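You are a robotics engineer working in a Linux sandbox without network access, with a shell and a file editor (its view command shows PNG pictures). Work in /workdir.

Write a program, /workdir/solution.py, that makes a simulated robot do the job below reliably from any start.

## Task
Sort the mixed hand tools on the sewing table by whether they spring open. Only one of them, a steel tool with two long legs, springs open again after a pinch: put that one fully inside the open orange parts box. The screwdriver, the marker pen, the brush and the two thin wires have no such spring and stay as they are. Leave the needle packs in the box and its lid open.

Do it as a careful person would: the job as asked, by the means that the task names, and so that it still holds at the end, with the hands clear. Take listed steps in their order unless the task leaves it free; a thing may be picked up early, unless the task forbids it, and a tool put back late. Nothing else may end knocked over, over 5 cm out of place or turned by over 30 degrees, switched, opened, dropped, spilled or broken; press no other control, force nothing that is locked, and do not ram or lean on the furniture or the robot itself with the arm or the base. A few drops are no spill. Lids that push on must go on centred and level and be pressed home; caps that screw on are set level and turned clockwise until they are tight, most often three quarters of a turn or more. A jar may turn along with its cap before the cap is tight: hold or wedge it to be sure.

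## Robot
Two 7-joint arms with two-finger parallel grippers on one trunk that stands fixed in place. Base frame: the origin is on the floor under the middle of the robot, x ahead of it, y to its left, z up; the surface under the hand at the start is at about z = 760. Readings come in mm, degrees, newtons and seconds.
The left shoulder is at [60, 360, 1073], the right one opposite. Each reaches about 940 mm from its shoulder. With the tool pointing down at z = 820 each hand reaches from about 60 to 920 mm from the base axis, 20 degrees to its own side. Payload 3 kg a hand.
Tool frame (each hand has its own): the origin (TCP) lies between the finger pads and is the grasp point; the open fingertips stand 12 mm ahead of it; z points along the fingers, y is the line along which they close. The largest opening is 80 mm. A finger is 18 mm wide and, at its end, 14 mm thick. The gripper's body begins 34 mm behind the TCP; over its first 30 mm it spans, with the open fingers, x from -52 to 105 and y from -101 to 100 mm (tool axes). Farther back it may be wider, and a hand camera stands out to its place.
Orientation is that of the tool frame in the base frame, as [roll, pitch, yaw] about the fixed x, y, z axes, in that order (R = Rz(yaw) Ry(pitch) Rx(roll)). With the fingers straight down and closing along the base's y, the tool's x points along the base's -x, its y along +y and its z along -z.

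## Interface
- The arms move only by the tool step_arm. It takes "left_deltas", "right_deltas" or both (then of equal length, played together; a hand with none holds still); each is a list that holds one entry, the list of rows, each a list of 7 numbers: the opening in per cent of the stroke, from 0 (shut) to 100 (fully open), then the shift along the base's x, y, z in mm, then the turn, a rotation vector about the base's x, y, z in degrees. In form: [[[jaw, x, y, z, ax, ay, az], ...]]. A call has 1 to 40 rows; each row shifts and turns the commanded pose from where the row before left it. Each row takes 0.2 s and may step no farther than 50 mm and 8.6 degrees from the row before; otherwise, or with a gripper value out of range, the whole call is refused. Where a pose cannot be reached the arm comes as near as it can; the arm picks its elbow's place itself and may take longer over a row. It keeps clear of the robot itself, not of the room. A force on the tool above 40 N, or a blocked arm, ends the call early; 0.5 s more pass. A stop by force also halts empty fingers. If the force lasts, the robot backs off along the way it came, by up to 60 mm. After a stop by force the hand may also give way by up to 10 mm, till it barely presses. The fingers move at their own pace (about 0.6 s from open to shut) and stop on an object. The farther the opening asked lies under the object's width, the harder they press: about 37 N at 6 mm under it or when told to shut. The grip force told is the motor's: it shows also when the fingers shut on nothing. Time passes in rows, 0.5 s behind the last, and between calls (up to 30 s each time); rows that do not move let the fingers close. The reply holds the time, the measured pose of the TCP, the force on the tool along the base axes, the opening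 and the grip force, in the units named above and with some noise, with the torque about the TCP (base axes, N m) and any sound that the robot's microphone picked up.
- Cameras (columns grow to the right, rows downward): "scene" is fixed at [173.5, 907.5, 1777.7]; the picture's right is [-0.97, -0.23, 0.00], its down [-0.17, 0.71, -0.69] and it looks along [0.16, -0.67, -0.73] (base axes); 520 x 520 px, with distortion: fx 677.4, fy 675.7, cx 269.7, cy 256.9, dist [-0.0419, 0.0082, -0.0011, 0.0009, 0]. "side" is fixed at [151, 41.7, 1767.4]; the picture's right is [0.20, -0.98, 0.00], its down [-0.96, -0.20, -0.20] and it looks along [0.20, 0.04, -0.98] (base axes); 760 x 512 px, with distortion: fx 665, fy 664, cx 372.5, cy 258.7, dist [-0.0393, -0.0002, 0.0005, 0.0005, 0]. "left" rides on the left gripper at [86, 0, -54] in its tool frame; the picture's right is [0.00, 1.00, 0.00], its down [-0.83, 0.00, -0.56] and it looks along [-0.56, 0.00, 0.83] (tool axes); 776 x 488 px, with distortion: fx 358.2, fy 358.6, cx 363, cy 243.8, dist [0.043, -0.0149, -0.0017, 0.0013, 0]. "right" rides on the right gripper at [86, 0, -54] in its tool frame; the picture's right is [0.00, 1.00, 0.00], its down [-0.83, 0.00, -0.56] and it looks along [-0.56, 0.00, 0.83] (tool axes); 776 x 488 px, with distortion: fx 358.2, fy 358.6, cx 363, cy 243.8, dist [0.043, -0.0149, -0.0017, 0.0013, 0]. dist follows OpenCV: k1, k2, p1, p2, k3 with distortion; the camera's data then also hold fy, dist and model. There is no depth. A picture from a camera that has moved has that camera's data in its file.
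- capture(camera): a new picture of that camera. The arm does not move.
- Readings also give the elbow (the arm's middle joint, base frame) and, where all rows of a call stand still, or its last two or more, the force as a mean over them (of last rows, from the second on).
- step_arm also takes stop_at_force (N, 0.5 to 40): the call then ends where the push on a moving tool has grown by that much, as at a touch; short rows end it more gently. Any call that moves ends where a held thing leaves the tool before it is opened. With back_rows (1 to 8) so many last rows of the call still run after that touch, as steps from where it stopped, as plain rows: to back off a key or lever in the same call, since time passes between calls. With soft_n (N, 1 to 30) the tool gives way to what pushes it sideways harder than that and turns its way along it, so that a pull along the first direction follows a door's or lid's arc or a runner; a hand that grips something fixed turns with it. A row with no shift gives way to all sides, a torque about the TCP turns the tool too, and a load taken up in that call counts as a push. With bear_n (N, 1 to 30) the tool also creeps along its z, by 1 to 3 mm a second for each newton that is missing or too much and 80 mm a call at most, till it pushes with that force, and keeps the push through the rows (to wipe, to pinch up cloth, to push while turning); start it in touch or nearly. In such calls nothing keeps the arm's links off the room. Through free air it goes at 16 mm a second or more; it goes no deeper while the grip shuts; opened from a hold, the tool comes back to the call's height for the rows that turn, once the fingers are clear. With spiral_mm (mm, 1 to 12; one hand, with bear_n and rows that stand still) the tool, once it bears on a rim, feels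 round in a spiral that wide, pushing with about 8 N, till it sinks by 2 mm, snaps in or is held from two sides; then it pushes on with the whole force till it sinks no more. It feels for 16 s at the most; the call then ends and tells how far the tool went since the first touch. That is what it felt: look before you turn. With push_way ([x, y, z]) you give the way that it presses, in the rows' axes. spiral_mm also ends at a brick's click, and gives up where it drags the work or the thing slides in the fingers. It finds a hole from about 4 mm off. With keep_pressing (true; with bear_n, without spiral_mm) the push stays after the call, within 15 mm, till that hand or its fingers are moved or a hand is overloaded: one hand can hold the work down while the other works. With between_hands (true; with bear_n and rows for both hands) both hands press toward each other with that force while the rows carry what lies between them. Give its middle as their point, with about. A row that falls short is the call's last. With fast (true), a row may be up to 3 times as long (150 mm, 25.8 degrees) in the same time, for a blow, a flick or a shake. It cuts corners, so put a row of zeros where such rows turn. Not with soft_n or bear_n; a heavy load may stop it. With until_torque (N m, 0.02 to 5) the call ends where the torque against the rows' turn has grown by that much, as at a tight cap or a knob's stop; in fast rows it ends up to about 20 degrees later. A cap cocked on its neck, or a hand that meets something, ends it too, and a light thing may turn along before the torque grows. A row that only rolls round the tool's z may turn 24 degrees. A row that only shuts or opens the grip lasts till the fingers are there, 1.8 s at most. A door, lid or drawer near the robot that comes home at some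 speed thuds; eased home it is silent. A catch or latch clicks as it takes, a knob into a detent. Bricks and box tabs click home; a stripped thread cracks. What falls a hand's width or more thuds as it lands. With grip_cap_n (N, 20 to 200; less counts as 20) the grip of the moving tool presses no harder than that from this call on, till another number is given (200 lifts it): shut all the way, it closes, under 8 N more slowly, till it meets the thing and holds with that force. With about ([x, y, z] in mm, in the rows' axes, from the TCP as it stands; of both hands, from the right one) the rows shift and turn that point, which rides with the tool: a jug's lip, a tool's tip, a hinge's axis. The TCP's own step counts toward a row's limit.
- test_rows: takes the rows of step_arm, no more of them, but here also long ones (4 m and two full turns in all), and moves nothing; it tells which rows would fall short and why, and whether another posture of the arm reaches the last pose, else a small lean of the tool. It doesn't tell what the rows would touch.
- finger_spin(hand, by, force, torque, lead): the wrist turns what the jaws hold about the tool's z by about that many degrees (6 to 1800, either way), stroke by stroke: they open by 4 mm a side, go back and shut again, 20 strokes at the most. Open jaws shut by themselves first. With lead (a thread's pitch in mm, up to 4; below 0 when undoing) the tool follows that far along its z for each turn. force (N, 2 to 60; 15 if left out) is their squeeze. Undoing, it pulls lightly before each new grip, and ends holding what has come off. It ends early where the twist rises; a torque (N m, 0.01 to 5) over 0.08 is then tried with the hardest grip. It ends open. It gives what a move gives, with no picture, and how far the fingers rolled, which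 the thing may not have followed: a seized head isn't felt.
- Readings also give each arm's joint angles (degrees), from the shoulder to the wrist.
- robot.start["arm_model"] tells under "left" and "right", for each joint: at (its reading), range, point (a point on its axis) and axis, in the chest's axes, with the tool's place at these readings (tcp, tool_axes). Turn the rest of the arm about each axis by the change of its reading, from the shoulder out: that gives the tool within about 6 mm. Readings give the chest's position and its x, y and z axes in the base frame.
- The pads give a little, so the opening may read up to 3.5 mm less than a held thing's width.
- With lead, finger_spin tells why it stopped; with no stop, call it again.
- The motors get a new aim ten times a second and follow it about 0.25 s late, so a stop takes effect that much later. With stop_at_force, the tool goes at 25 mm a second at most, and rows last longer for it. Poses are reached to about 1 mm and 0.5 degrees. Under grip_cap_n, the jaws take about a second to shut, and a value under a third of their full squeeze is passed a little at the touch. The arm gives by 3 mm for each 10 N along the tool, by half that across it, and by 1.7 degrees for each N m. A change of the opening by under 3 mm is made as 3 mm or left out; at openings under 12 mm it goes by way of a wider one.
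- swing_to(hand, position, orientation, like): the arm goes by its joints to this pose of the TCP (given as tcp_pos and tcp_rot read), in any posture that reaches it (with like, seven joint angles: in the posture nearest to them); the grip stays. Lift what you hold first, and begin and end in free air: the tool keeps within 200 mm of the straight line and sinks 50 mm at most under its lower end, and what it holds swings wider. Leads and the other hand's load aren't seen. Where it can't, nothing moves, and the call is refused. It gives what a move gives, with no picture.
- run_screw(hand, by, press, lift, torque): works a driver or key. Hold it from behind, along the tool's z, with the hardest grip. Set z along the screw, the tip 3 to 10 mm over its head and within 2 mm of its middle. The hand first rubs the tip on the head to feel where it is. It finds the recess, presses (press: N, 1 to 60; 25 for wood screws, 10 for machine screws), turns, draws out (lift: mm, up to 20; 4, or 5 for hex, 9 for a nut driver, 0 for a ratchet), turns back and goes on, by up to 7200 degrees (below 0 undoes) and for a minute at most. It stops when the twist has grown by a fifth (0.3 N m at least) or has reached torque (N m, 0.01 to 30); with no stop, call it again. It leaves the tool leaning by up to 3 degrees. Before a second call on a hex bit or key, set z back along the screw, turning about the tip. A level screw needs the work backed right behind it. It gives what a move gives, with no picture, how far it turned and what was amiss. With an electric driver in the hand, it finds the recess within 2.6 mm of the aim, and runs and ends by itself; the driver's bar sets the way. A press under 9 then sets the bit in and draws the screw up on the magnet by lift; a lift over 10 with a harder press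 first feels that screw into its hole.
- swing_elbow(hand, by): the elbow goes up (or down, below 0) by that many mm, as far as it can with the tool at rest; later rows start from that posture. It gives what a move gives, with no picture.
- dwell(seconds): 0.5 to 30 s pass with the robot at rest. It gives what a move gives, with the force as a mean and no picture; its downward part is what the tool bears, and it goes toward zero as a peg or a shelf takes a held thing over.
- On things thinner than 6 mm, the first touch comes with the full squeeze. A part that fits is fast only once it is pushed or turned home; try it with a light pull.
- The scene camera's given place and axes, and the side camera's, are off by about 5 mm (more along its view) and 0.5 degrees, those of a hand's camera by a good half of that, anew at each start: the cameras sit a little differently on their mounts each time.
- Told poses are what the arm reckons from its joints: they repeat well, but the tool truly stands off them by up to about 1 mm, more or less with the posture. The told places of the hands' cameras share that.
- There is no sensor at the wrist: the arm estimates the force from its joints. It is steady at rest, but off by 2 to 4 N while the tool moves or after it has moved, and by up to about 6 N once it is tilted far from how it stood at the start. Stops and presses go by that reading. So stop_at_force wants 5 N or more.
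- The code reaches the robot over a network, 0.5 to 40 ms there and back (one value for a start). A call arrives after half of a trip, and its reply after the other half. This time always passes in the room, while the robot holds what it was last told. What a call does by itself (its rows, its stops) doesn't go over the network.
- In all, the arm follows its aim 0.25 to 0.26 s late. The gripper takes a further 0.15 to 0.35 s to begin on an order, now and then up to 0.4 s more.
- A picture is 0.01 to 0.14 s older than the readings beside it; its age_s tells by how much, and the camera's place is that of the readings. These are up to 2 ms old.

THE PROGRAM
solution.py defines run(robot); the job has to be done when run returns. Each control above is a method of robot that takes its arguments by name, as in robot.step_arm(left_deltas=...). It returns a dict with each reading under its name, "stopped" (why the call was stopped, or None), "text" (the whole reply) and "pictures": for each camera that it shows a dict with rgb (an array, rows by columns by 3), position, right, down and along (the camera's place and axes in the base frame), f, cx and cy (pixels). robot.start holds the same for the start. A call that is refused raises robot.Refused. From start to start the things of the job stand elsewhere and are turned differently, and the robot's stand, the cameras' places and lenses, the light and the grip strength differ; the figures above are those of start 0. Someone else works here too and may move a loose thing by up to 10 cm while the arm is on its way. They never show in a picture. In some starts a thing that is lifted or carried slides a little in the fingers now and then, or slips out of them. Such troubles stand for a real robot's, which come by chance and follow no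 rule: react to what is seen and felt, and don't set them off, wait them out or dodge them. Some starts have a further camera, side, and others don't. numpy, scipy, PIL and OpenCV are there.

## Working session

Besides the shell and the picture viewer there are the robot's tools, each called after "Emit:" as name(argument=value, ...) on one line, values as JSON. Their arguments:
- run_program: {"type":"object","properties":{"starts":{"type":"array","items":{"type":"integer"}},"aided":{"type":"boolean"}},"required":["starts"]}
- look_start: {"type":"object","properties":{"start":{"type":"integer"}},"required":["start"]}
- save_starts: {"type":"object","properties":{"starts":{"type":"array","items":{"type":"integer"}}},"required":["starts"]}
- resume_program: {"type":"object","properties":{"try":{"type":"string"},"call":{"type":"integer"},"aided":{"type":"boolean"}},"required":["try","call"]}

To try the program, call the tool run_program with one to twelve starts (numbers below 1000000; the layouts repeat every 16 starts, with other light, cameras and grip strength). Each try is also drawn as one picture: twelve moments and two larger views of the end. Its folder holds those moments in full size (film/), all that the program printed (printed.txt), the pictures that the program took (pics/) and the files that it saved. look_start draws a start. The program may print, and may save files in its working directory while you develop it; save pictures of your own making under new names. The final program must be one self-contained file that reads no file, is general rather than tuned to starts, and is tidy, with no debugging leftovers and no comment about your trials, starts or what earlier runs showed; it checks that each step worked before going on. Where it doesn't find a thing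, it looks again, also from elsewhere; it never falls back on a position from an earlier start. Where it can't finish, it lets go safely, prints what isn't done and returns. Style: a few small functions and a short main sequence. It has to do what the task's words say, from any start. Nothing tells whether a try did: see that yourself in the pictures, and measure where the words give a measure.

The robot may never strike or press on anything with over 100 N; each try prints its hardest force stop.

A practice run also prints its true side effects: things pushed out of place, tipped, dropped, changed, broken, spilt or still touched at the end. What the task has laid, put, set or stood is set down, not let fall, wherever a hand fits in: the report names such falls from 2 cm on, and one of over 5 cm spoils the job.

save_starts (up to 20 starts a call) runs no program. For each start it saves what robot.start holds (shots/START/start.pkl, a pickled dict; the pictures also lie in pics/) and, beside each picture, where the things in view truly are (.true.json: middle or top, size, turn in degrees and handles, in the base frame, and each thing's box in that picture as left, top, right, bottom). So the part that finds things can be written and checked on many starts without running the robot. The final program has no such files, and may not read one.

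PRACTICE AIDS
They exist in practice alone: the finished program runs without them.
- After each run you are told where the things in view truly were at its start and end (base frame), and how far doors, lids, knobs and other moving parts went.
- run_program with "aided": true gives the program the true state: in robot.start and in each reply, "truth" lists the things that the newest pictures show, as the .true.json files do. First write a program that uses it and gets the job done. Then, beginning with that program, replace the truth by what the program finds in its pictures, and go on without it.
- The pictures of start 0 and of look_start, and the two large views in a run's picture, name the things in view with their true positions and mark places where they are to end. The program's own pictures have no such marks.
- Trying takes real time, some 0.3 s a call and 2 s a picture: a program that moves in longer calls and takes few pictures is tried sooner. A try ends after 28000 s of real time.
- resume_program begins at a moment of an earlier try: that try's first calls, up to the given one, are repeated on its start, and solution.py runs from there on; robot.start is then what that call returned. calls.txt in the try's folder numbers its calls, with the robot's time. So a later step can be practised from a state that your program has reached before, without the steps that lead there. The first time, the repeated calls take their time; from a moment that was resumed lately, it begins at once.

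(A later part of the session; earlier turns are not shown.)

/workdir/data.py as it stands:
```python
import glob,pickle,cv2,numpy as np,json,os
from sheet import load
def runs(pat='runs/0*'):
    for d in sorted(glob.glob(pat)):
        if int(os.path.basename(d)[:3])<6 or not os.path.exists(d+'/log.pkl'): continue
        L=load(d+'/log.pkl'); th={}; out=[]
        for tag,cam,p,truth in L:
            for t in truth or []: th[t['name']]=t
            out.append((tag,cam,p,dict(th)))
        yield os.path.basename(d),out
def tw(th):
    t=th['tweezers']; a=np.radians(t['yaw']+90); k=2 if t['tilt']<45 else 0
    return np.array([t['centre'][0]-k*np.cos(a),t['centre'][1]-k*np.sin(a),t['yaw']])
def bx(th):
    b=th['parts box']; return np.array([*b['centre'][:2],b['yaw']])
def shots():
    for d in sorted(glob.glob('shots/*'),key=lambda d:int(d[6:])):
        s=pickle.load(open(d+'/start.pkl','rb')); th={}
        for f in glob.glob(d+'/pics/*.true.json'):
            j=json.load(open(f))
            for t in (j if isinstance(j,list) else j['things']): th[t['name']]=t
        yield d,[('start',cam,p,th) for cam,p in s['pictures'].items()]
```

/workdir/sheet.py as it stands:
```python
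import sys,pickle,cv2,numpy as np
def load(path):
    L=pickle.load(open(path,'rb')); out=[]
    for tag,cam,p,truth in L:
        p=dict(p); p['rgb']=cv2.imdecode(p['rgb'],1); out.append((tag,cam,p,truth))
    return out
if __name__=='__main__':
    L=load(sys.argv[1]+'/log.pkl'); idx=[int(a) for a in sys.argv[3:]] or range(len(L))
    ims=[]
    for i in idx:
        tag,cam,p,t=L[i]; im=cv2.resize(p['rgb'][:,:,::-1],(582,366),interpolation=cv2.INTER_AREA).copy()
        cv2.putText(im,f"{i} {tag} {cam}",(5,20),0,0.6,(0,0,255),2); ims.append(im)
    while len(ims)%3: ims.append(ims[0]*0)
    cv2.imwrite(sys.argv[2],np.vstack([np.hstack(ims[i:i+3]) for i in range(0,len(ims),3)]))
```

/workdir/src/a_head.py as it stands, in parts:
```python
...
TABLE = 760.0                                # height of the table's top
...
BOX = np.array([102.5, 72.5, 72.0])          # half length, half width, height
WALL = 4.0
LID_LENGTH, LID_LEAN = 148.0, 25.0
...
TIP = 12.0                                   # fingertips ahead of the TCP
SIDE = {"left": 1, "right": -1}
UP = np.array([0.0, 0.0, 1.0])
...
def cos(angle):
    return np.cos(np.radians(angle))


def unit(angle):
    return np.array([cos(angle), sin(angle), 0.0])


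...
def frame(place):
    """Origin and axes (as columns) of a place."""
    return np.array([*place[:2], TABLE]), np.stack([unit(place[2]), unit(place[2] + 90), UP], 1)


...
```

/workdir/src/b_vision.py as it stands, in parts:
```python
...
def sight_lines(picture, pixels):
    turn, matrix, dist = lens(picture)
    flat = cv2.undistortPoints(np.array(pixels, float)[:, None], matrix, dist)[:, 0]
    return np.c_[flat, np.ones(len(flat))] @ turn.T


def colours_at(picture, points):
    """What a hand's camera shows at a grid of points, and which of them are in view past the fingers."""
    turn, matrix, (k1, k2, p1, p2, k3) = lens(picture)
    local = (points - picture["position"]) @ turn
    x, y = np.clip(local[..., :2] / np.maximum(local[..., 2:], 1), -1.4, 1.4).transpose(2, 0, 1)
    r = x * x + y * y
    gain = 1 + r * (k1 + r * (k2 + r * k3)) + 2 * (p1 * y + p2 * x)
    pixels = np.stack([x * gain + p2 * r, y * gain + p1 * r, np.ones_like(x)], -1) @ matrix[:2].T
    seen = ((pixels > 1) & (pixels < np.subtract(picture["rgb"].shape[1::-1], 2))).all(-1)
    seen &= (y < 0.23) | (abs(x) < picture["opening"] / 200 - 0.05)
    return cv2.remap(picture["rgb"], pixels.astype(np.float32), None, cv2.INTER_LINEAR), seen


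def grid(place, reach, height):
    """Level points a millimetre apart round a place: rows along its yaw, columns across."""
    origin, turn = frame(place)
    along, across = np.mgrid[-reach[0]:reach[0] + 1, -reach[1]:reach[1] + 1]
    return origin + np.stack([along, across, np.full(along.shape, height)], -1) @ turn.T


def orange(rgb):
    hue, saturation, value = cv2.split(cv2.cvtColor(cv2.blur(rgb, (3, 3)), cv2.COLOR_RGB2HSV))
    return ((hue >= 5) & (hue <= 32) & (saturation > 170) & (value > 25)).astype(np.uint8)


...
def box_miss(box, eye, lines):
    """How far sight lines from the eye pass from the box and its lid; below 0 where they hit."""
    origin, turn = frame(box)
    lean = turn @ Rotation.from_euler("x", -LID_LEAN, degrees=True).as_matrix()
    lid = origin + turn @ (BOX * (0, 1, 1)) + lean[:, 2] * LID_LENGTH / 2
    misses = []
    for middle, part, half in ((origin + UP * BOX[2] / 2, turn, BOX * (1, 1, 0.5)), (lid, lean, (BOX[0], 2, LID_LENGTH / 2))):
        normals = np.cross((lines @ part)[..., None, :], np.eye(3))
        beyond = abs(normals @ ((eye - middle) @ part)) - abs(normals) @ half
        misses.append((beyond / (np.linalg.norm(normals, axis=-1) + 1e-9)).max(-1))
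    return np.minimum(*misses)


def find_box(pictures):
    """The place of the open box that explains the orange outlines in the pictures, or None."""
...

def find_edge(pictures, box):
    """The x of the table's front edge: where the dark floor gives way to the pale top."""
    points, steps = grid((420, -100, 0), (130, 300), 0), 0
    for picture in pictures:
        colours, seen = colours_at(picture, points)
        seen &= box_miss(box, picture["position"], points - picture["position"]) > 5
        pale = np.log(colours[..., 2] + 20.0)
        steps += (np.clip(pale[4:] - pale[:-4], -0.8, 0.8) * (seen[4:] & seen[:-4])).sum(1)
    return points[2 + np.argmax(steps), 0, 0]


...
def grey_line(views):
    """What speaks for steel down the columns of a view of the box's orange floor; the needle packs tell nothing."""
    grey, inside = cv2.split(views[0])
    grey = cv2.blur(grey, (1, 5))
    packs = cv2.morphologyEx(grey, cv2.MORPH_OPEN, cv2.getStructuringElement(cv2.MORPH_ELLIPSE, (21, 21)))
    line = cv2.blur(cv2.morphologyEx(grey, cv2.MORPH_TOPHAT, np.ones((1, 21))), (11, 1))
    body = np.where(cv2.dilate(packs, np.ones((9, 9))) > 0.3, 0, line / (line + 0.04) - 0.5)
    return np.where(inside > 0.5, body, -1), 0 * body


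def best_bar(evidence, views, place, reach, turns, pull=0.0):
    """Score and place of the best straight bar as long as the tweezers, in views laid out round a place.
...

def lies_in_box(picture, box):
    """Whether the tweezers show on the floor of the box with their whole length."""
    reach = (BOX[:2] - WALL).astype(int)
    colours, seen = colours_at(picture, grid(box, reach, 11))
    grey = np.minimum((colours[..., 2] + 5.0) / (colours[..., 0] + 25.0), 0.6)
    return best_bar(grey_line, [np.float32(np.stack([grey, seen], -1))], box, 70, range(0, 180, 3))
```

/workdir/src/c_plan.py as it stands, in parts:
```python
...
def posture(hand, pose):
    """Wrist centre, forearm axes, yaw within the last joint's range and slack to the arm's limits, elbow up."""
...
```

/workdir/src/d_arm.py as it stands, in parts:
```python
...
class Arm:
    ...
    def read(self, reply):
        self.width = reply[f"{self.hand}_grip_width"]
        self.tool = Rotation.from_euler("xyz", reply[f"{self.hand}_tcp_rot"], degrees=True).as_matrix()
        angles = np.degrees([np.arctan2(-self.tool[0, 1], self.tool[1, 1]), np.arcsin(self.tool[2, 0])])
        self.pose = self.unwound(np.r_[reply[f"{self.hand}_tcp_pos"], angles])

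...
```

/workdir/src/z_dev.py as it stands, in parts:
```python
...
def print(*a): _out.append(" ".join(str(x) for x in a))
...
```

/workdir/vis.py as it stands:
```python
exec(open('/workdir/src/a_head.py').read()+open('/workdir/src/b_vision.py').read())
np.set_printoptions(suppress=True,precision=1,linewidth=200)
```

```bash
cd /workdir; python - <<'E'
s=open('src/b_vision.py').read()
s=s.replace('''    lid = origin + turn @ (BOX * (0, 1, 1)) + lean[:, 2] * LID_LENGTH / 2
    misses = []
    for middle, part, half in ((origin + UP * BOX[2] / 2, turn, BOX * (1, 1, 0.5)), (lid, lean, (BOX[0], 2, LID_LENGTH / 2))):
''','''    lid = np.clip((abs(eye[2] - TABLE) - BOX[2]) / cos(LID_LEAN), 0, LID_LENGTH)      # the part below the eye
    misses = []
    for middle, part, half in ((origin + UP * BOX[2] / 2, turn, BOX * (1, 1, 0.5)),
                               (origin + turn @ (BOX * (0, 1, 1)) + lean[:, 2] * lid / 2, lean, (BOX[0], 2, lid / 2))):
''')
s=s.replace('''def find_edge(''','''def box_mismatch(picture, box):
    """The share of the pixels just inside and outside the expected outline of the box that have the wrong colour."""
    mask = orange(picture["rgb"])
    pixels = np.mgrid[4:mask.shape[1]:8, 4:int(picture["cy"] + FINGERS * picture["f"]):8].reshape(2, -1).T
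    miss = box_miss(box, picture["position"], sight_lines(picture, pixels))
    near = (abs(miss) > 8) & (abs(miss) < 20)
    return np.sum(near & (mask[pixels[:, 1], pixels[:, 0]] != (miss < 0))) / (near.sum() + 100)


def find_edge(''')
s=s.replace("(y < 0.23)","(y < FINGERS)")
s=s[:s.index('def lies_in_box')]+'''def shows_in_box(picture, box):
    """How clearly the picture shows the tweezers lying on the floor of the box."""
    inner, (origin, turn), eye = BOX[:2] - WALL, frame(box), picture["position"]
    points = grid(box, inner.astype(int), 11)
    colours, seen = colours_at(picture, points)
    at_rim = points + (eye - points) * (BOX[2] - 11) / (eye[2] - TABLE - 11)
    seen &= (abs((at_rim - origin) @ turn)[..., :2] < inner - 4).all(-1)
    grey = np.minimum((colours[..., 2] + 5.0) / (colours[..., 0] + 25.0), 0.6)
    return best_bar(grey_line, [np.float32(np.stack([grey * seen, seen], -1))], box, 70, range(0, 180, 3))[0]
'''
s=s.replace("np.where(inside > 0.5, body, -1)","np.where(inside > 0.5, body, -0.5)")
open('src/b_vision.py','w').write(s)
s=open('src/a_head.py').read()
s=s.replace("SIDE = {","FINGERS = 0.23                               # how far down a hand's picture they begin, in focal lengths\nSIDE = {")
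open('src/a_head.py','w').write(s)
E
cat > t_in.py <<'E'
from vis import *
from data import *
exec(open('src/c_plan.py').read())
print('reach at stretch',720-posture('left',np.array([638,-126,885,334,14.]))[3])
pos=[];neg=[];mm={'look':[],'box':[]};sh=[]
for name,L in runs('runs/00*'):
    sv=[e[2] for e in L if e[0]=='survey'][:2]
    for p in sv: p['opening']=80
    box=find_box(sv); neg+=[round(shows_in_box(p,box)) for p in sv]
    for k,(tag,cam,p,th) in enumerate(L):
        if tag=='check': p['opening']=80; pos.append(round(shows_in_box(p,box)))
        if tag in mm: mm[tag].append((round(100*box_mismatch(p,box)),name[9:],k))
        if tag=='box': sh.append([round(100*min(box_mismatch(p,box+d*unit(a)) for a in range(0,360,30))) for d in (15,25,40,80)])
print(pos); print(neg)
for t in mm: print(t,sorted(mm[t])[::-1][:8])
print(np.array(sh).T)
E
python t_in.py
```

```text
reach at stretch 719.1065601454777
[25, 30, 16, 26, 22, 32, 19, 14, 23, 15, 32, 21, 18, 21]
[-4, -4, -4, -2, -5, -2, -3, -5, -6, -41, -6, -5, -3, -5, -5, -4, -5, -4, -3, -5, -5, -3, -4, -30, -4, -4, -5, 42, -4, -5, -6, 41]
look [(1, '7', 5), (1, '36', 9), (0, '9', 6), (0, '9', 5), (0, '9', 4), (0, '9', 3), (0, '9', 2), (0, '7', 6)]
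box [(1, '9', 7), (1, '7', 7), (1, '46', 38), (1, '46', 21), (1, '35', 18), (1, '34', 14), (0, '44', 11), (0, '43', 14)]
[[ 1  2  1  2  0  1  4  2  1  0  0  3  1  0  2  0  2]
 [ 9 12  4  3  6  8  7 12  6  2  5  7  8  4  8  8  8]
 [20 19 15  9 19 20 13 19 19 19 21 14 20 16 20 19 21]
 [33 25 21  0 31 31 21 22 31 28 32 22 31 28 34 30 35]]
```

```bash
cd /workdir && ls && cat mk.sh && cat src/a_head.py && cat src/b_vision.py
```

```text
brief.py
crops.py
data.py
exp_head.py
geo0.py
ik0.py
layouts.py
mc0.py
mc1.py
mk.sh
pics
runs
sheet.py
shots
solution.py
src
start0
t_box.py
t_box2.py
t_col.py
t_ev.py
t_ev2.py
t_in.py
t_look.py
t_sym.py
t_top.py
t_tw.py
tab.py
tab2.py
util.py
v
vis.py
#!/bin/bash
# usage: mk.sh aided|dev|final
cd /workdir
case $1 in
 aided) cat src/a_head.py src/b_truth.py src/c_plan.py src/d_arm.py src/e_steps.py src/z_dev.py > solution.py;;
 dev) cat src/a_head.py src/b_vision.py src/c_plan.py src/d_arm.py src/e_steps.py src/z_dev.py > solution.py;;
 final) cat src/a_head.py src/b_vision.py src/c_plan.py src/d_arm.py src/e_steps.py > solution.py;;
esac
python -c "import solution"
"""Put the tweezers, the one tool that springs open, into the open orange parts box.

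Lengths are in mm and angles in degrees, in the base frame.
A place is (x, y, yaw) on the table; the lid of the box is on the left of its yaw.
A pose is (x, y, z, yaw, pitch) of a hand; a positive pitch raises its camera.
"""
from collections import namedtuple
from itertools import product

import cv2
import numpy as np
from scipy import ndimage
from scipy.optimize import least_squares
from scipy.spatial.transform import Rotation

TABLE = 760.0                                # height of the table's top
FREE_DEPTH = 355.0                           # of the bare table, from its front edge
MACHINE_SETBACK = 382.0                      # from the table's front edge to the machine's lamp
BOX = np.array([102.5, 72.5, 72.0])          # half length, half width, height
WALL = 4.0
LID_LENGTH, LID_LEAN = 148.0, 25.0
HALF = 68.5                                  # half the length of the tweezers
TIP = 12.0                                   # fingertips ahead of the TCP
FINGERS = 0.23                               # how far down a hand's picture they begin, in focal lengths
SIDE = {"left": 1, "right": -1}
UP = np.array([0.0, 0.0, 1.0])

Grip = namedtuple("Grip", "long tilt")       # how far the tweezers reach out under the camera, and their slope
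Plan = namedtuple("Plan", "score margin hand pose opening grip shift", defaults=(None, None))


class Failed(Exception):
    """A step cannot be done."""


def sin(angle):
    return np.sin(np.radians(angle))


def cos(angle):
    return np.cos(np.radians(angle))


def unit(angle):
    return np.array([cos(angle), sin(angle), 0.0])


def wrap(angle, period=360):
    return (angle + period / 2) % period - period / 2


def frame(place):
    """Origin and axes (as columns) of a place."""
    return np.array([*place[:2], TABLE]), np.stack([unit(place[2]), unit(place[2] + 90), UP], 1)


def axes(pose):
    """Tool axes (as columns) of a pose."""
    out, pitch = -unit(pose[3]), pose[4]
    return np.stack([cos(pitch) * out + sin(pitch) * UP, unit(pose[3] + 90), sin(pitch) * out - cos(pitch) * UP], 1)


def backed(pose, distance):
    """The pose drawn back along its fingers."""
    return np.r_[pose[:3] - distance * axes(pose)[:, 2], pose[3:]]


# ---------------------------------------------------------------- seeing

def lens(picture):
    """Camera axes (as columns), camera matrix and distortion of a picture."""
    matrix = [[picture["f"], 0, picture["cx"]], [0, picture.get("fy", picture["f"]), picture["cy"]], [0, 0, 1]]
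    turn = np.stack([picture[name] for name in ("right", "down", "along")], 1)
    return turn, np.array(matrix, float), np.array(picture.get("dist", np.zeros(5)), float)


def sight_lines(picture, pixels):
    turn, matrix, dist = lens(picture)
    flat = cv2.undistortPoints(np.array(pixels, float)[:, None], matrix, dist)[:, 0]
    return np.c_[flat, np.ones(len(flat))] @ turn.T


def colours_at(picture, points):
    """What a hand's camera shows at a grid of points, and which of them are in view past the fingers."""
    turn, matrix, (k1, k2, p1, p2, k3) = lens(picture)
    local = (points - picture["position"]) @ turn
    x, y = np.clip(local[..., :2] / np.maximum(local[..., 2:], 1), -1.4, 1.4).transpose(2, 0, 1)
    r = x * x + y * y
    gain = 1 + r * (k1 + r * (k2 + r * k3)) + 2 * (p1 * y + p2 * x)
    pixels = np.stack([x * gain + p2 * r, y * gain + p1 * r, np.ones_like(x)], -1) @ matrix[:2].T
    seen = ((pixels > 1) & (pixels < np.subtract(picture["rgb"].shape[1::-1], 2))).all(-1)
    seen &= (y < FINGERS) | (abs(x) < picture["opening"] / 200 - 0.05)
    return cv2.remap(picture["rgb"], pixels.astype(np.float32), None, cv2.INTER_LINEAR), seen


def grid(place, reach, height):
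    """Level points a millimetre apart round a place: rows along its yaw, columns across."""
    origin, turn = frame(place)
    along, across = np.mgrid[-reach[0]:reach[0] + 1, -reach[1]:reach[1] + 1]
    return origin + np.stack([along, across, np.full(along.shape, height)], -1) @ turn.T


def orange(rgb):
    hue, saturation, value = cv2.split(cv2.cvtColor(cv2.blur(rgb, (3, 3)), cv2.COLOR_RGB2HSV))
    return ((hue >= 5) & (hue <= 32) & (saturation > 170) & (value > 25)).astype(np.uint8)


def orange_outline(picture):
    """Sight lines to the outline of the largest orange patch."""
    mask = cv2.erode(cv2.dilate(orange(picture["rgb"]), np.ones((9, 9))), np.ones((7, 7)))
    outlines = cv2.findContours(mask, cv2.RETR_EXTERNAL, cv2.CHAIN_APPROX_NONE)[0]
    pixels = max(outlines, key=cv2.contourArea, default=np.zeros((0, 1, 2)))[::4, 0]
    pixels = pixels[((pixels > 3) & (pixels < np.subtract(mask.shape[::-1], 4))).all(1)]
    return sight_lines(picture, pixels) if len(pixels) > 40 else None


def box_miss(box, eye, lines):
    """How far sight lines from the eye pass from the box and its lid; below 0 where they hit."""
    origin, turn = frame(box)
    lean = turn @ Rotation.from_euler("x", -LID_LEAN, degrees=True).as_matrix()
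    lid = np.clip((abs(eye[2] - TABLE) - BOX[2]) / cos(LID_LEAN), 0, LID_LENGTH)      # the part below the eye
    misses = []
    for middle, part, half in ((origin + UP * BOX[2] / 2, turn, BOX * (1, 1, 0.5)),
                               (origin + turn @ (BOX * (0, 1, 1)) + lean[:, 2] * lid / 2, lean, (BOX[0], 2, lid / 2))):
        normals = np.cross((lines @ part)[..., None, :], np.eye(3))
        beyond = abs(normals @ ((eye - middle) @ part)) - abs(normals) @ half
        misses.append((beyond / (np.linalg.norm(normals, axis=-1) + 1e-9)).max(-1))
    return np.minimum(*misses)


def find_box(pictures):
    """The place of the open box that explains the orange outlines in the pictures, or None."""
    views = [(picture["position"], orange_outline(picture)) for picture in pictures]
    views = [(eye, lines) for eye, lines in views if lines is not None]
    if not views:
        return None

    def misses(box):
        return np.concatenate([box_miss(box, *view) for view in views])

    eye, lines = max(views, key=lambda view: len(view[1]))
    middle = np.median(eye + lines * (TABLE + BOX[2] - eye[2]) / lines[:, 2:], axis=0)
    fits = []
    for yaw in range(0, 360, 30):
        rough = least_squares(misses, [*(middle - 40 * unit(yaw + 90))[:2], yaw], loss="soft_l1", f_scale=5, max_nfev=25)
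        fits.append(least_squares(misses, rough.x, loss="cauchy", f_scale=3, max_nfev=25))
    best = min(fits, key=lambda fit: fit.cost)
    return best.x if np.mean(abs(best.fun) < 7) > 0.6 else None


def box_mismatch(picture, box):
    """The share of the pixels just inside and outside the expected outline of the box that have the wrong colour."""
    mask = orange(picture["rgb"])
    pixels = np.mgrid[4:mask.shape[1]:8, 4:int(picture["cy"] + FINGERS * picture["f"]):8].reshape(2, -1).T
    miss = box_miss(box, picture["position"], sight_lines(picture, pixels))
    near = (abs(miss) > 8) & (abs(miss) < 20)
    return np.sum(near & (mask[pixels[:, 1], pixels[:, 0]] != (miss < 0))) / (near.sum() + 100)


def find_edge(pictures, box):
    """The x of the table's front edge: where the dark floor gives way to the pale top."""
    points, steps = grid((420, -100, 0), (130, 300), 0), 0
    for picture in pictures:
        colours, seen = colours_at(picture, points)
        seen &= box_miss(box, picture["position"], points - picture["position"]) > 5
        pale = np.log(colours[..., 2] + 20.0)
        steps += (np.clip(pale[4:] - pale[:-4], -0.8, 0.8) * (seen[4:] & seen[:-4])).sum(1)
    return points[2 + np.argmax(steps), 0, 0]


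def read_table(picture, points, box, edge):
    """Brightness of the table at a grid of points (0 where it cannot be seen), and where coloured tools lie."""
    colours, seen = colours_at(picture, points)
    eye, mirrored = picture["position"], picture["position"] * (1, 1, -1) + 2 * TABLE * UP
    seen &= box_miss(box, eye, points - eye) > 7
    seen &= (points[..., 0] > edge + 5) & (points[..., 0] < edge + FREE_DEPTH)
    red, green, blue = cv2.split(np.log(cv2.blur(colours, (3, 3)).astype(np.float32) + 20))
    warm = cv2.morphologyEx(red - blue, cv2.MORPH_TOPHAT, np.ones((31, 31))) > 0.22
    warm &= (box_miss(box, mirrored, points - mirrored) > 50) | (red - green > 2 * (green - blue) + 0.2)   # steel mirrors the box
    coloured = cv2.morphologyEx(np.uint8(warm & seen), cv2.MORPH_OPEN, np.ones((5, 5)))
    return np.float32(np.stack([(colours.mean(2) + 20) * seen, coloured], -1))


def dark_band(views):
    """What speaks for tweezers down the columns: with their shadow they are a narrow, dark, colourless band."""
    depth = count = taken = 0
    for brightness, coloured in map(cv2.split, views):
        seen = cv2.erode(np.float32(brightness > 19), np.ones((9, 3)))
        even = cv2.morphologyEx(cv2.blur(brightness, (1, 7)), cv2.MORPH_OPEN, np.ones((1, 3))) * seen
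        beside = cv2.morphologyEx(even, cv2.MORPH_CLOSE, np.ones((1, 27)))
        depth, count, taken = depth + (1 - even / (beside + 1e-3)) * seen, count + seen, np.maximum(taken, coloured)
    depth = cv2.blur(depth / np.maximum(count, 1), (9, 1))
    band = np.where(count > 0, depth ** 2 / (depth ** 2 + 0.05 ** 2) - 0.4, 0)
    taken = cv2.morphologyEx(cv2.dilate(taken, np.ones((5, 7))), cv2.MORPH_CLOSE, np.ones((85, 1)))
    band = np.where(cv2.dilate(taken, np.ones((1, 21))) > 0.5, np.minimum(band, 0), band)
    return np.where(taken > 0.5, -0.5, band), np.where(taken > 0.5, 0.3, np.maximum(band, 0))


def sharp_edges(views):
    """What speaks for the legs themselves down the columns, as against their soft shadow."""
    brightness, coloured = cv2.split(views[0])
    seen = cv2.erode(np.float32((brightness > 19) & (coloured < 0.5)), np.ones((7, 9)))
    logs = np.log(cv2.blur(brightness, (1, 5)) + 1)
    edges = abs(logs - cv2.GaussianBlur(logs, (7, 1), 1.5)) * seen
    edges = cv2.blur(cv2.blur(edges, (13, 1)), (3, 1))
    floor = 2 * np.median(edges[seen > 0] if seen.any() else 0) + 0.003
    body = (edges / (edges + floor) - 0.5) * seen
    return body, np.maximum(body, 0)


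def grey_line(views):
    """What speaks for steel down the columns of a view of the box's orange floor; the needle packs tell nothing."""
    grey, inside = cv2.split(views[0])
    grey = cv2.blur(grey, (1, 5))
    packs = cv2.morphologyEx(grey, cv2.MORPH_OPEN, cv2.getStructuringElement(cv2.MORPH_ELLIPSE, (21, 21)))
    line = cv2.blur(cv2.morphologyEx(grey, cv2.MORPH_TOPHAT, np.ones((1, 21))), (11, 1))
    body = np.where(cv2.dilate(packs, np.ones((9, 9))) > 0.3, 0, line / (line + 0.04) - 0.5)
    return np.where(inside > 0.5, body, -0.5), 0 * body


def best_bar(evidence, views, place, reach, turns, pull=0.0):
    """Score and place of the best straight bar as long as the tweezers, in views laid out round a place.

    evidence tells for each point what speaks for a bar there, and what for its going on past its ends."""
    centre, best = np.array(views[0].shape[1::-1]) // 2, (-np.inf, place)
    size = 2 * reach + 31, 2 * reach + 201
    along, across = np.mgrid[-reach:reach + 1, -reach:reach + 1]
    for turn in turns:
        warp = cv2.getRotationMatrix2D(tuple(map(float, centre)), -turn, 1)
        warp[:, 2] += np.array(size) // 2 - centre
        body, beyond = map(np.float32, evidence([cv2.warpAffine(view, warp, size) for view in views]))
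        ends = 16 * cv2.blur(beyond, (1, 16))
        score = (137 * cv2.blur(body, (1, 137))[100:-100] - ends[20:-180] - ends[180:-20])[:, 15:-15]
        score -= pull * np.hypot(along, across)
        at = np.unravel_index(score.argmax(), score.shape)
        if score[at] > best[0]:
            yaw = place[2] + turn
            best = score[at], np.r_[place[:2] + (along[at] * unit(yaw) + across[at] * unit(yaw + 90))[:2], yaw]
    return best


def shows_in_box(picture, box):
    """How clearly the picture shows the tweezers lying on the floor of the box."""
    inner, (origin, turn), eye = BOX[:2] - WALL, frame(box), picture["position"]
    points = grid(box, inner.astype(int), 11)
    colours, seen = colours_at(picture, points)
    at_rim = points + (eye - points) * (BOX[2] - 11) / (eye[2] - TABLE - 11)
    seen &= (abs((at_rim - origin) @ turn)[..., :2] < inner - 4).all(-1)
    grey = np.minimum((colours[..., 2] + 5.0) / (colours[..., 0] + 25.0), 0.6)
    return best_bar(grey_line, [np.float32(np.stack([grey * seen, seen], -1))], box, 70, range(0, 180, 3))[0]
```

```bash
cd /workdir && cat src/c_plan.py && cat src/d_arm.py
```

```text
# ---------------------------------------------------------------- planning

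def lid_points(box):
    origin, turn = frame(box)
    local = [(x, BOX[1] + t * sin(LID_LEAN), BOX[2] + t * cos(LID_LEAN))
             for x, t in product(np.linspace(-BOX[0], BOX[0], 19), np.linspace(0, LID_LENGTH, 18))]
    return origin + np.array(local) @ turn.T


def obstacles(scene):
    """Points on the box, on its lid and on a plane in front of the sewing machine."""
    origin, turn = frame(scene.box)
    ring = [(BOX[0] * a, BOX[1] * b) for t in np.linspace(-1, 1, 25) for a, b in ((t, 1), (t, -1), (1, t), (-1, t))]
    walls = origin + np.array([(x, y, z) for x, y in ring for z in (20, 46, BOX[2])]) @ turn.T
    machine = list(product([scene.edge + MACHINE_SETBACK], range(-450, 300, 25), range(810, 1120, 50)))
    return np.vstack([walls, lid_points(scene.box), machine])


def gap(points, blocks):
    """Least distance from the points to blocks (x0, x1, y0, y1, z0, z1); below 0 inside."""
    blocks = np.array(blocks, float)[:, None]
    over = np.maximum(blocks[..., 0::2] - points, points - blocks[..., 1::2])
    return (np.linalg.norm(np.maximum(over, 0), axis=2) + np.minimum(over.max(2), 0)).min()


def posture(hand, pose):
    """Wrist centre, forearm axes, yaw within the last joint's range and slack to the arm's limits, elbow up."""
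    tool, side = axes(pose), SIDE[hand]
    wrist = top = backed(pose, 207)[:3]
    for _ in range(3):
        span = wrist - (60, 360 * side, 1073)
        reach, bearing = np.linalg.norm(span), np.degrees(np.arctan2(span[1], span[0]))
        elbow = np.arccos(min(1, (393 ** 2 + reach ** 2 - 327 ** 2) / (2 * 393 * reach)))
        rise = np.degrees(elbow - np.arcsin(span[2] / reach)) + 12
        forearm = sin(rise) * UP - cos(rise) * unit(bearing)
        local = forearm @ tool
        wrist = top + 88 * tool[:, :2] @ local[:2] / np.hypot(*local[:2])
    bend = np.degrees(np.arccos(-local[2])) * np.sign((top - wrist) @ unit(bearing))
    twist = wrap(np.degrees(np.arctan2(local[1], local[0])) + 45 * side)
    yaw = bearing + twist - 45 * side
    inward = -side * unit(bearing + 90)
    slack = min(720 - reach, 1.5 * (bend - 5), 160 - abs(twist))
    return wrist, np.stack([forearm, inward, np.cross(forearm, inward)], 1), yaw + wrap(pose[3] - yaw), slack


def margin(hand, pose, points, opening, grip=None):
    """How far hand, wrist and load keep from the points, also on the way in along the fingers, or from a limit."""
    finger = opening / 2 + 27
    outline = [(-11, 11, finger, TIP), (-22, 22, 102, -34), (-32, 32, 104, -62),
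               (-53, 0, 17, -40), (0, 110, 15, -46), (-50, 50, 50, -100)]
    if grip:
        outline.append((grip.long - 2 * HALF, grip.long, 3, TIP + grip.long * sin(grip.tilt)))
    blocks = [(x0, x1, -y, y, -400, z) for x0, x1, y, z in outline]
    wrist, forearm, _, slack = posture(hand, pose)
    return min(gap((points - pose[:3]) @ axes(pose), blocks),
               gap((points - wrist) @ forearm, [(0, 300, 0, 80, 0, 0)]) - 58, slack)


def touching(spot, height, yaw, pitch):
    """The pose whose fingertips rest at that height over a spot."""
    pose = np.array([*spot[:2], TABLE + height + 8 * abs(sin(pitch)), yaw, pitch])
    return backed(pose, TIP)


def plan_release(hand, box, grip):
    """The pose with the hand just over the rim that leaves the most room to the walls and the lid."""
    origin, turn = frame(box)
    lid, plans = lid_points(box), []
    outline = np.array([*product((-11, 11), (-34, 34)), *product((grip.long, grip.long - 2 * HALF), (-5, 5))])
    for end, slant, x, y, pitch in product((0, 1), (0, 20, 35, 45, 55), range(-45, 46, 15), range(-34, -17, 4), (-8, 0, 8)):
        heading = 180 - slant if end else slant
        inside = (x, y) + outline @ np.stack([unit(heading), unit(heading + 90)])[:, :2]
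        room = (BOX[:2] - WALL - abs(inside)).min(0) * (0.6, 1)
        if room.min() > 0:
            pose = touching(origin + turn @ (x, y, 0), BOX[2] - 42 + abs(pitch) * 0.25, box[2] + heading + 180, pitch)
            clear = min(*room, margin(hand, pose, lid, 14))
            slope_error = abs(grip.tilt - pitch - np.degrees(np.arcsin(24 / grip.long)))
            plans.append(Plan(clear - 0.25 * slope_error, clear, hand, pose, 14, grip))
    return max(plans, key=lambda plan: plan.score)


def crowding(scene, pose, xs, ys):
    """Penalty for other small things near a patch of the table, given in the hand's level axes."""
    patch = np.array(list(product(xs, ys))) @ np.stack([-unit(pose[3]), unit(pose[3] + 90)])
    return 4 * max(0, 5 - scene.room(patch + pose[:3] + TIP * axes(pose)[:, 2]))


def plan_pinch(scene, tweezers, hands, skews=(0, -15, 15, -30, 30)):
    """The best grip near either end, with the long end under the camera. hands: each hand's bonus."""
    points, plans = obstacles(scene), []
    for hand, end, offset, skew, pitch in product(hands, (0, 180), (42, 30, 15), skews, (0, 7, 14, 22)):
        spot = frame(tweezers)[0] - offset * unit(tweezers[2] + end)
        pose = touching(spot, 0, tweezers[2] + end + skew + 180, pitch)
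        opening, grip = 22 + 0.45 * abs(skew), Grip(HALF + offset, pitch)
        clear = margin(hand, pose, points, opening, grip)
        penalty = 0.2 * abs(skew) + 0.4 * abs(pitch - 14) + 0.25 * (42 - offset)
        penalty += crowding(scene, pose, (-9, 0, 9), np.linspace(-1, 1, 11) * (opening / 2 + 14))
        if skew:
            penalty += crowding(scene, pose, np.linspace(0, grip.long, 20), [0])
        plans.append(Plan(min(clear, 25) - penalty + hands[hand], clear, hand, pose, opening, grip))
    return max(plans, key=lambda plan: plan.score)


def plan_slide(scene, tweezers, hands):
    """Where to rest the shut fingertips on the tweezers, and how to draw them to a place where they can be pinched."""
    points, (origin, turn) = obstacles(scene), frame(tweezers)
    body = origin + np.linspace(-HALF, HALF, 20)[:, None] * turn[:, 0]
    now = gap((points - origin) @ turn, [(-HALF, HALF, 0, 0, 0, 10)])
    shifts = []
    for way, length in product(range(0, 360, 30), (45, 80)):
        shift = length * unit(way)
        steps = [shift * t for t in np.linspace(0.2, 1, 9)]
        walls = min(gap((points - origin - step) @ turn, [(-HALF, HALF, 0, 0, 0, 10)]) for step in steps)
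        if walls > min(now - 1, 12) and (origin + shift)[0] > min(origin[0], scene.edge + 40):
            pinch = plan_pinch(scene, tweezers + shift, hands, skews=(0,))
            shifts.append((pinch.score - 5 * max(0, 8 - scene.room(np.vstack([body + step for step in steps]))), shift))
    shifts = sorted(shifts, key=lambda entry: -entry[0])[:5]
    plans = []
    for hand, offset, skew, pitch in product(SIDE, (0, -22, 22, -42, 42), range(0, 360, 15), (0, -15, 15, 25, 35)):
        if pitch and abs(sin(skew)) > 0.9:       # the fingertips' lowest edge has to cross the tweezers
            continue
        spot = origin + offset * turn[:, 0] - 7 * np.sign(pitch) * unit(tweezers[2] + skew)
        pose = touching(spot, 8, tweezers[2] + skew, pitch)
        start = margin(hand, pose, points, 0)
        penalty = 0.1 * abs(pitch) + 0.05 * abs(offset) + crowding(scene, pose, (-9, 9), (-14, 0, 14))
        for gain, shift in shifts if start > 3 else ():
            clear = min(start, *(margin(hand, pose + np.r_[shift * t, 0, 0], points, 0) for t in (0.5, 1)))
            if clear > 3:
                plans.append(Plan(min(clear, 20) - penalty + gain, clear, hand, pose, 0, None, shift))
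    return max(plans, key=lambda plan: plan.score, default=None)


# ---------------------------------------------------------------- motion

class Arm:
    """One arm, with its last readings and the opening that it was last told."""

    def __init__(self, robot, hand):
        self.robot, self.hand, self.opening = robot, hand, 80.0
        self.read(robot.start)

    def read(self, reply):
        self.width = reply[f"{self.hand}_grip_width"]
        self.tool = Rotation.from_euler("xyz", reply[f"{self.hand}_tcp_rot"], degrees=True).as_matrix()
        angles = np.degrees([np.arctan2(-self.tool[0, 1], self.tool[1, 1]), np.arcsin(self.tool[2, 0])])
        self.pose = self.unwound(np.r_[reply[f"{self.hand}_tcp_pos"], angles])

    def unwound(self, pose):
        return np.r_[pose[:3], posture(self.hand, np.array(pose, float))[2], pose[4]]

    def holds(self):
        return self.opening == 0 and self.width > 0.8

    def play(self, rows, **options):
        """Run rows of shifts and turns; tells why they stopped early, or None."""
        for first in range(0, len(rows), 40):
            part = [[self.opening / 0.8, *map(float, row)] for row in rows[first:first + 40]]
            reply = self.robot.step_arm(**{f"{self.hand}_deltas": [part]}, **options)
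            self.read(reply)
            if reply["stopped"]:
                return reply["stopped"]
        return None

    def move(self, *goals, step=30, **options):
        """Go straight from goal to goal; tells whether the hand got there unhindered."""
        rows, last, tool = [], self.pose, self.tool
        for goal in map(self.unwound, goals):
            count = max(np.linalg.norm(goal[:3] - last[:3]) / step, np.linalg.norm(goal[3:] - last[3:]) / 6)
            for pose in np.linspace(last, goal, int(count) + 2)[1:]:
                rows.append([*(pose - last)[:3], *Rotation.from_matrix(axes(pose) @ tool.T).as_rotvec(degrees=True)])
                last, tool = pose, axes(pose)
        stopped = self.play(rows + [np.zeros(6)], **options)
        return not stopped and np.linalg.norm(self.pose - last) < 5

    def set_opening(self, opening):
        if opening != self.opening:
            self.opening = float(opening)
            self.play([np.zeros(6)] * 3)

    def travel(self, goal, points, grip=None):
        """Back out along the fingers, cross at the lowest height that is clear, and go in along the fingers."""
        start, goal, best = self.pose, self.unwound(goal), (-np.inf, None)
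        for height, pull in product(range(860, 1041, 30), (0, 80)):
            out, over = (backed(pose, max(0, height - pose[2]) / cos(pose[4])) for pose in (start, goal))
            way = [out, out - (pull, 0, 0, 0, 0), over - (pull, 0, 0, 0, 0), over]
            poses = np.vstack([np.linspace(a, b, 10, endpoint=False) for a, b in zip(way, way[1:])])
            margins = [margin(self.hand, pose, points, self.opening, grip) for pose in [*poses, over]]
            clear = min(margins) - min(margins[0] - 2, margins[-1] - 2, 30)
            best = max(best, (clear, way), key=lambda entry: entry[0])
            if clear >= 0:
                break
        return self.move(*best[1], goal)
```

```bash
cd /workdir && cat src/e_steps.py && cat src/b_truth.py && cat src/z_dev.py
```

```text
# ---------------------------------------------------------------- the job

def lookout(hand, x=540, y=None):
    """A pose high over the table, with the camera looking down."""
    return np.array([x, 30 + 180 * SIDE[hand] if y is None else y, 1170, 0, 20.0])


def park(arm):
    """Take the hand up and out to its own side."""
    goal = np.array([380, 600 * SIDE[arm.hand], 1150, 0, 0.0])
    if np.linalg.norm(arm.pose - goal) > 20:
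        withdraw(arm)
        arm.move(goal, step=45)


def withdraw(arm):
    """Back out along the fingers until the hand is higher than the lid."""
    if arm.pose[2] < 1010:
        arm.move(backed(arm.pose, (1020 - arm.pose[2]) / cos(arm.pose[4])))


def survey(arms, scene):
    for arm in arms.values():
        withdraw(arm)
        arm.set_opening(80)
    for arm in arms.values():
        arm.move(lookout(arm.hand), step=45)
    return scene.survey()


def choose(scene, tweezers, may_slide, busy):
    """Plan a pinch, or a slide where the tweezers lie too near something for that."""
    hands = {hand: 3 * min(plan_release(hand, scene.box, Grip(110, 14)).margin - 9, 0) + 3 * (hand == busy)
             for hand in SIDE}
    plan = plan_pinch(scene, tweezers, hands)
    slide = plan_slide(scene, tweezers, hands) if may_slide and plan.score < 8 else None
    if not slide and plan.margin < 3:
        raise Failed("no hand fits in at the tweezers")
    return slide or plan


def fetch(arms, scene, tweezers):
    """Pick the tweezers up. Gives the plan that did it, or None if they have to be looked for anew."""
    hand, slides = None, 0
    for _ in range(12):
        plan = choose(scene, tweezers, slides < 4, hand)
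        print("plan", plan)
        hand, arm = plan.hand, arms[plan.hand]
        park(arms["left" if hand == "right" else "right"])
        arm.set_opening(plan.opening)
        hover = arm.unwound(backed(plan.pose, 110))
        if np.linalg.norm(hover - arm.pose) > 15:
            if not arm.travel(hover, obstacles(scene)):
                return None
            tweezers = scene.look(hand, tweezers)
            if tweezers is None:
                return None
            continue
        if not arm.move(hover, backed(plan.pose, 30)):
            return None
        seen = scene.look(hand, tweezers)
        if seen is None or np.linalg.norm(seen - tweezers) > 8:
            arm.move(hover)
            tweezers = scene.look(hand, tweezers)
            if tweezers is None:
                return None
            continue
        arm.move(backed(plan.pose, 10))
        arm.move(backed(plan.pose, -2 if plan.grip else -8), step=2, stop_at_force=6)
        print("touch", arm.pose - arm.unwound(plan.pose))
        if arm.pose[2] - plan.pose[2] > 4:
            return None
        if plan.grip:
            arm.set_opening(0)
            arm.move(backed(arm.pose, 40), step=15)
            print("width", arm.width)
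            scene.snap(hand, "lifted")
            return plan if arm.holds() else None
        slides += 1
        arm.move(arm.pose + np.r_[plan.shift, 0, 0], step=5, bear_n=5)
        arm.move(backed(arm.pose, 110))
        tweezers = scene.look(hand, tweezers + plan.shift)
        if tweezers is None:
            return None
    return None


def deliver(arm, scene, grip):
    """Carry the tweezers to the box and set them down in it; tells whether they were let go there."""
    for _ in range(6):
        plan = plan_release(arm.hand, scene.box, grip)
        print("release", plan)
        hover = arm.unwound(backed(plan.pose, 90))
        if np.linalg.norm(hover - arm.pose) > 12:
            print("travel", arm.travel(hover, obstacles(scene), grip), arm.width)
            if not arm.holds():
                return False
            scene.look_at_box(arm.hand)
            continue
        arm.move(hover, backed(plan.pose, 20), step=12)
        if not arm.holds():
            return False
        ok = arm.move(plan.pose, step=3, stop_at_force=6)
        print("down", ok, arm.pose - arm.unwound(plan.pose))
        scene.snap(arm.hand, "down")
        arm.set_opening(plan.opening)
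        arm.move(hover, step=15)
        withdraw(arm)
        arm.set_opening(80)
        spot = frame(scene.box)[0] - 15 * unit(scene.box[2] + 90)
        arm.move([spot[0] + 20, spot[1], 1080, 0, 20], step=45)
        scene.snap(arm.hand, "check")
        return True
    return False


def run(robot):
    arms, scene = {hand: Arm(robot, hand) for hand in SIDE}, Scene(robot)
    try:
        for _ in range(4):
            tweezers = survey(arms, scene)
            plan = fetch(arms, scene, tweezers)
            if plan and deliver(arms[plan.hand], scene, plan.grip):
                break
    except Failed as reason:
        print("not done:", reason)

class Scene:
    def __init__(s,robot):
        s.robot=robot; s.log=[]; s.th={}; s.note(robot.start['truth'])
    def note(s,truth):
        for t in truth: s.th[t['name']]=t
    def snap(s,cam,tag):
        r=s.robot.capture(camera=cam)
        s.note(r['truth'])
        t=s.th['tweezers']; print(tag,cam,t['centre'],t['yaw'],t['tilt'],t['foot_top_z'],'box',s.th['parts box']['centre'],s.th['parts box']['yaw'])
    def state(s):
        b=s.th['parts box']; s.box=np.array([*b['centre'][:2],b['yaw']]); t=s.th['tweezers']
        return np.array([*t['centre'][:2],t['yaw']])-2*unit(t['yaw']+90)
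    def survey(s):
        s.snap('left','survey'); s.snap('right','survey')
        for c in ('scene','side'):
            if c in s.robot.start['pictures']: s.snap(c,'fixed')
        m=s.th['marker pen']['centre']; dx,dy=m[0]-450,m[1]+150; s.edge=380+dx
        segs=[((450,-217),(450,-83),10),((550,-152),(612,-152),6),((508,-241),(652,-293),8),((688,-176),(688,-176),20)]
        c=[(np.array(a)+(dx,dy)+(np.array(b)-a)*t,r) for a,b,r in segs for t in np.linspace(0,1,20)]
        s.C=np.array([x for x,r in c]); s.R=np.array([r for x,r in c])
        return s.state()
    def room(s,P): return max(0,(np.linalg.norm(P[:,None,:2]-s.C,axis=2)-s.R).min())
    def look(s,hand,guess): s.snap(hand,'look'); return s.state()
    def look_at_box(s,hand): s.snap(hand,'box'); s.state()


# ---- development wrapper
import pickle as _pickle, traceback as _tb, time as _time, builtins as _b
np.set_printoptions(suppress=True,precision=1,linewidth=200)
_out=[]
def print(*a): _out.append(" ".join(str(x) for x in a))
class _Proxy:
    def __init__(s,robot):
        s._r=robot; s.start=robot.start; s.Refused=robot.Refused; s.log=[]; s.moves=[]; s.tag='start'; s.n=0
        for cam in robot.start['pictures']: s._keep(cam,robot.start)
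    def _keep(s,cam,r):
        p=dict(r['pictures'][cam]); p['rgb']=cv2.imencode('.png',p['rgb'])[1]; s.log.append((s.tag,cam,p,r.get('truth')))
    def capture(s,camera):
        import sys
        f=sys._getframe(1); s.tag=f.f_locals.get('tag') or f.f_back.f_code.co_name
        r=s._r.capture(camera=camera); s.n+=1; s._keep(camera,r); return r
    def step_arm(s,**k):
        r=s._r.step_arm(**k); s.n+=1; h='left' if 'left_deltas' in k else 'right'
        s.moves.append((s.n,k,{a:b for a,b in r.items() if a!='pictures'}))
        if r['stopped'] and 'stop_at_force' not in k: print('STOP',s.n,h,r['stopped'],r[h+'_tcp_pos'],r[h+'_tcp_rot'],'F',r[h+'_ft_force'],'J',r[h+'_joint angles'],'w',r[h+'_grip_width'])
        return r
    def __getattr__(s,n): return getattr(s._r,n)
_run=run
def run(robot):
    p=_Proxy(robot); t=_time.process_time()
    try: _run(p)
    except Exception: print(_tb.format_exc()); _b.print('CRASH')
    finally:
        print('cpu',_time.process_time()-t)
        _pickle.dump(p.log,open('log.pkl','wb')); _pickle.dump(p.moves,open('moves.pkl','wb')); open('out.txt','w').write("\n".join(_out)+"\n")
```

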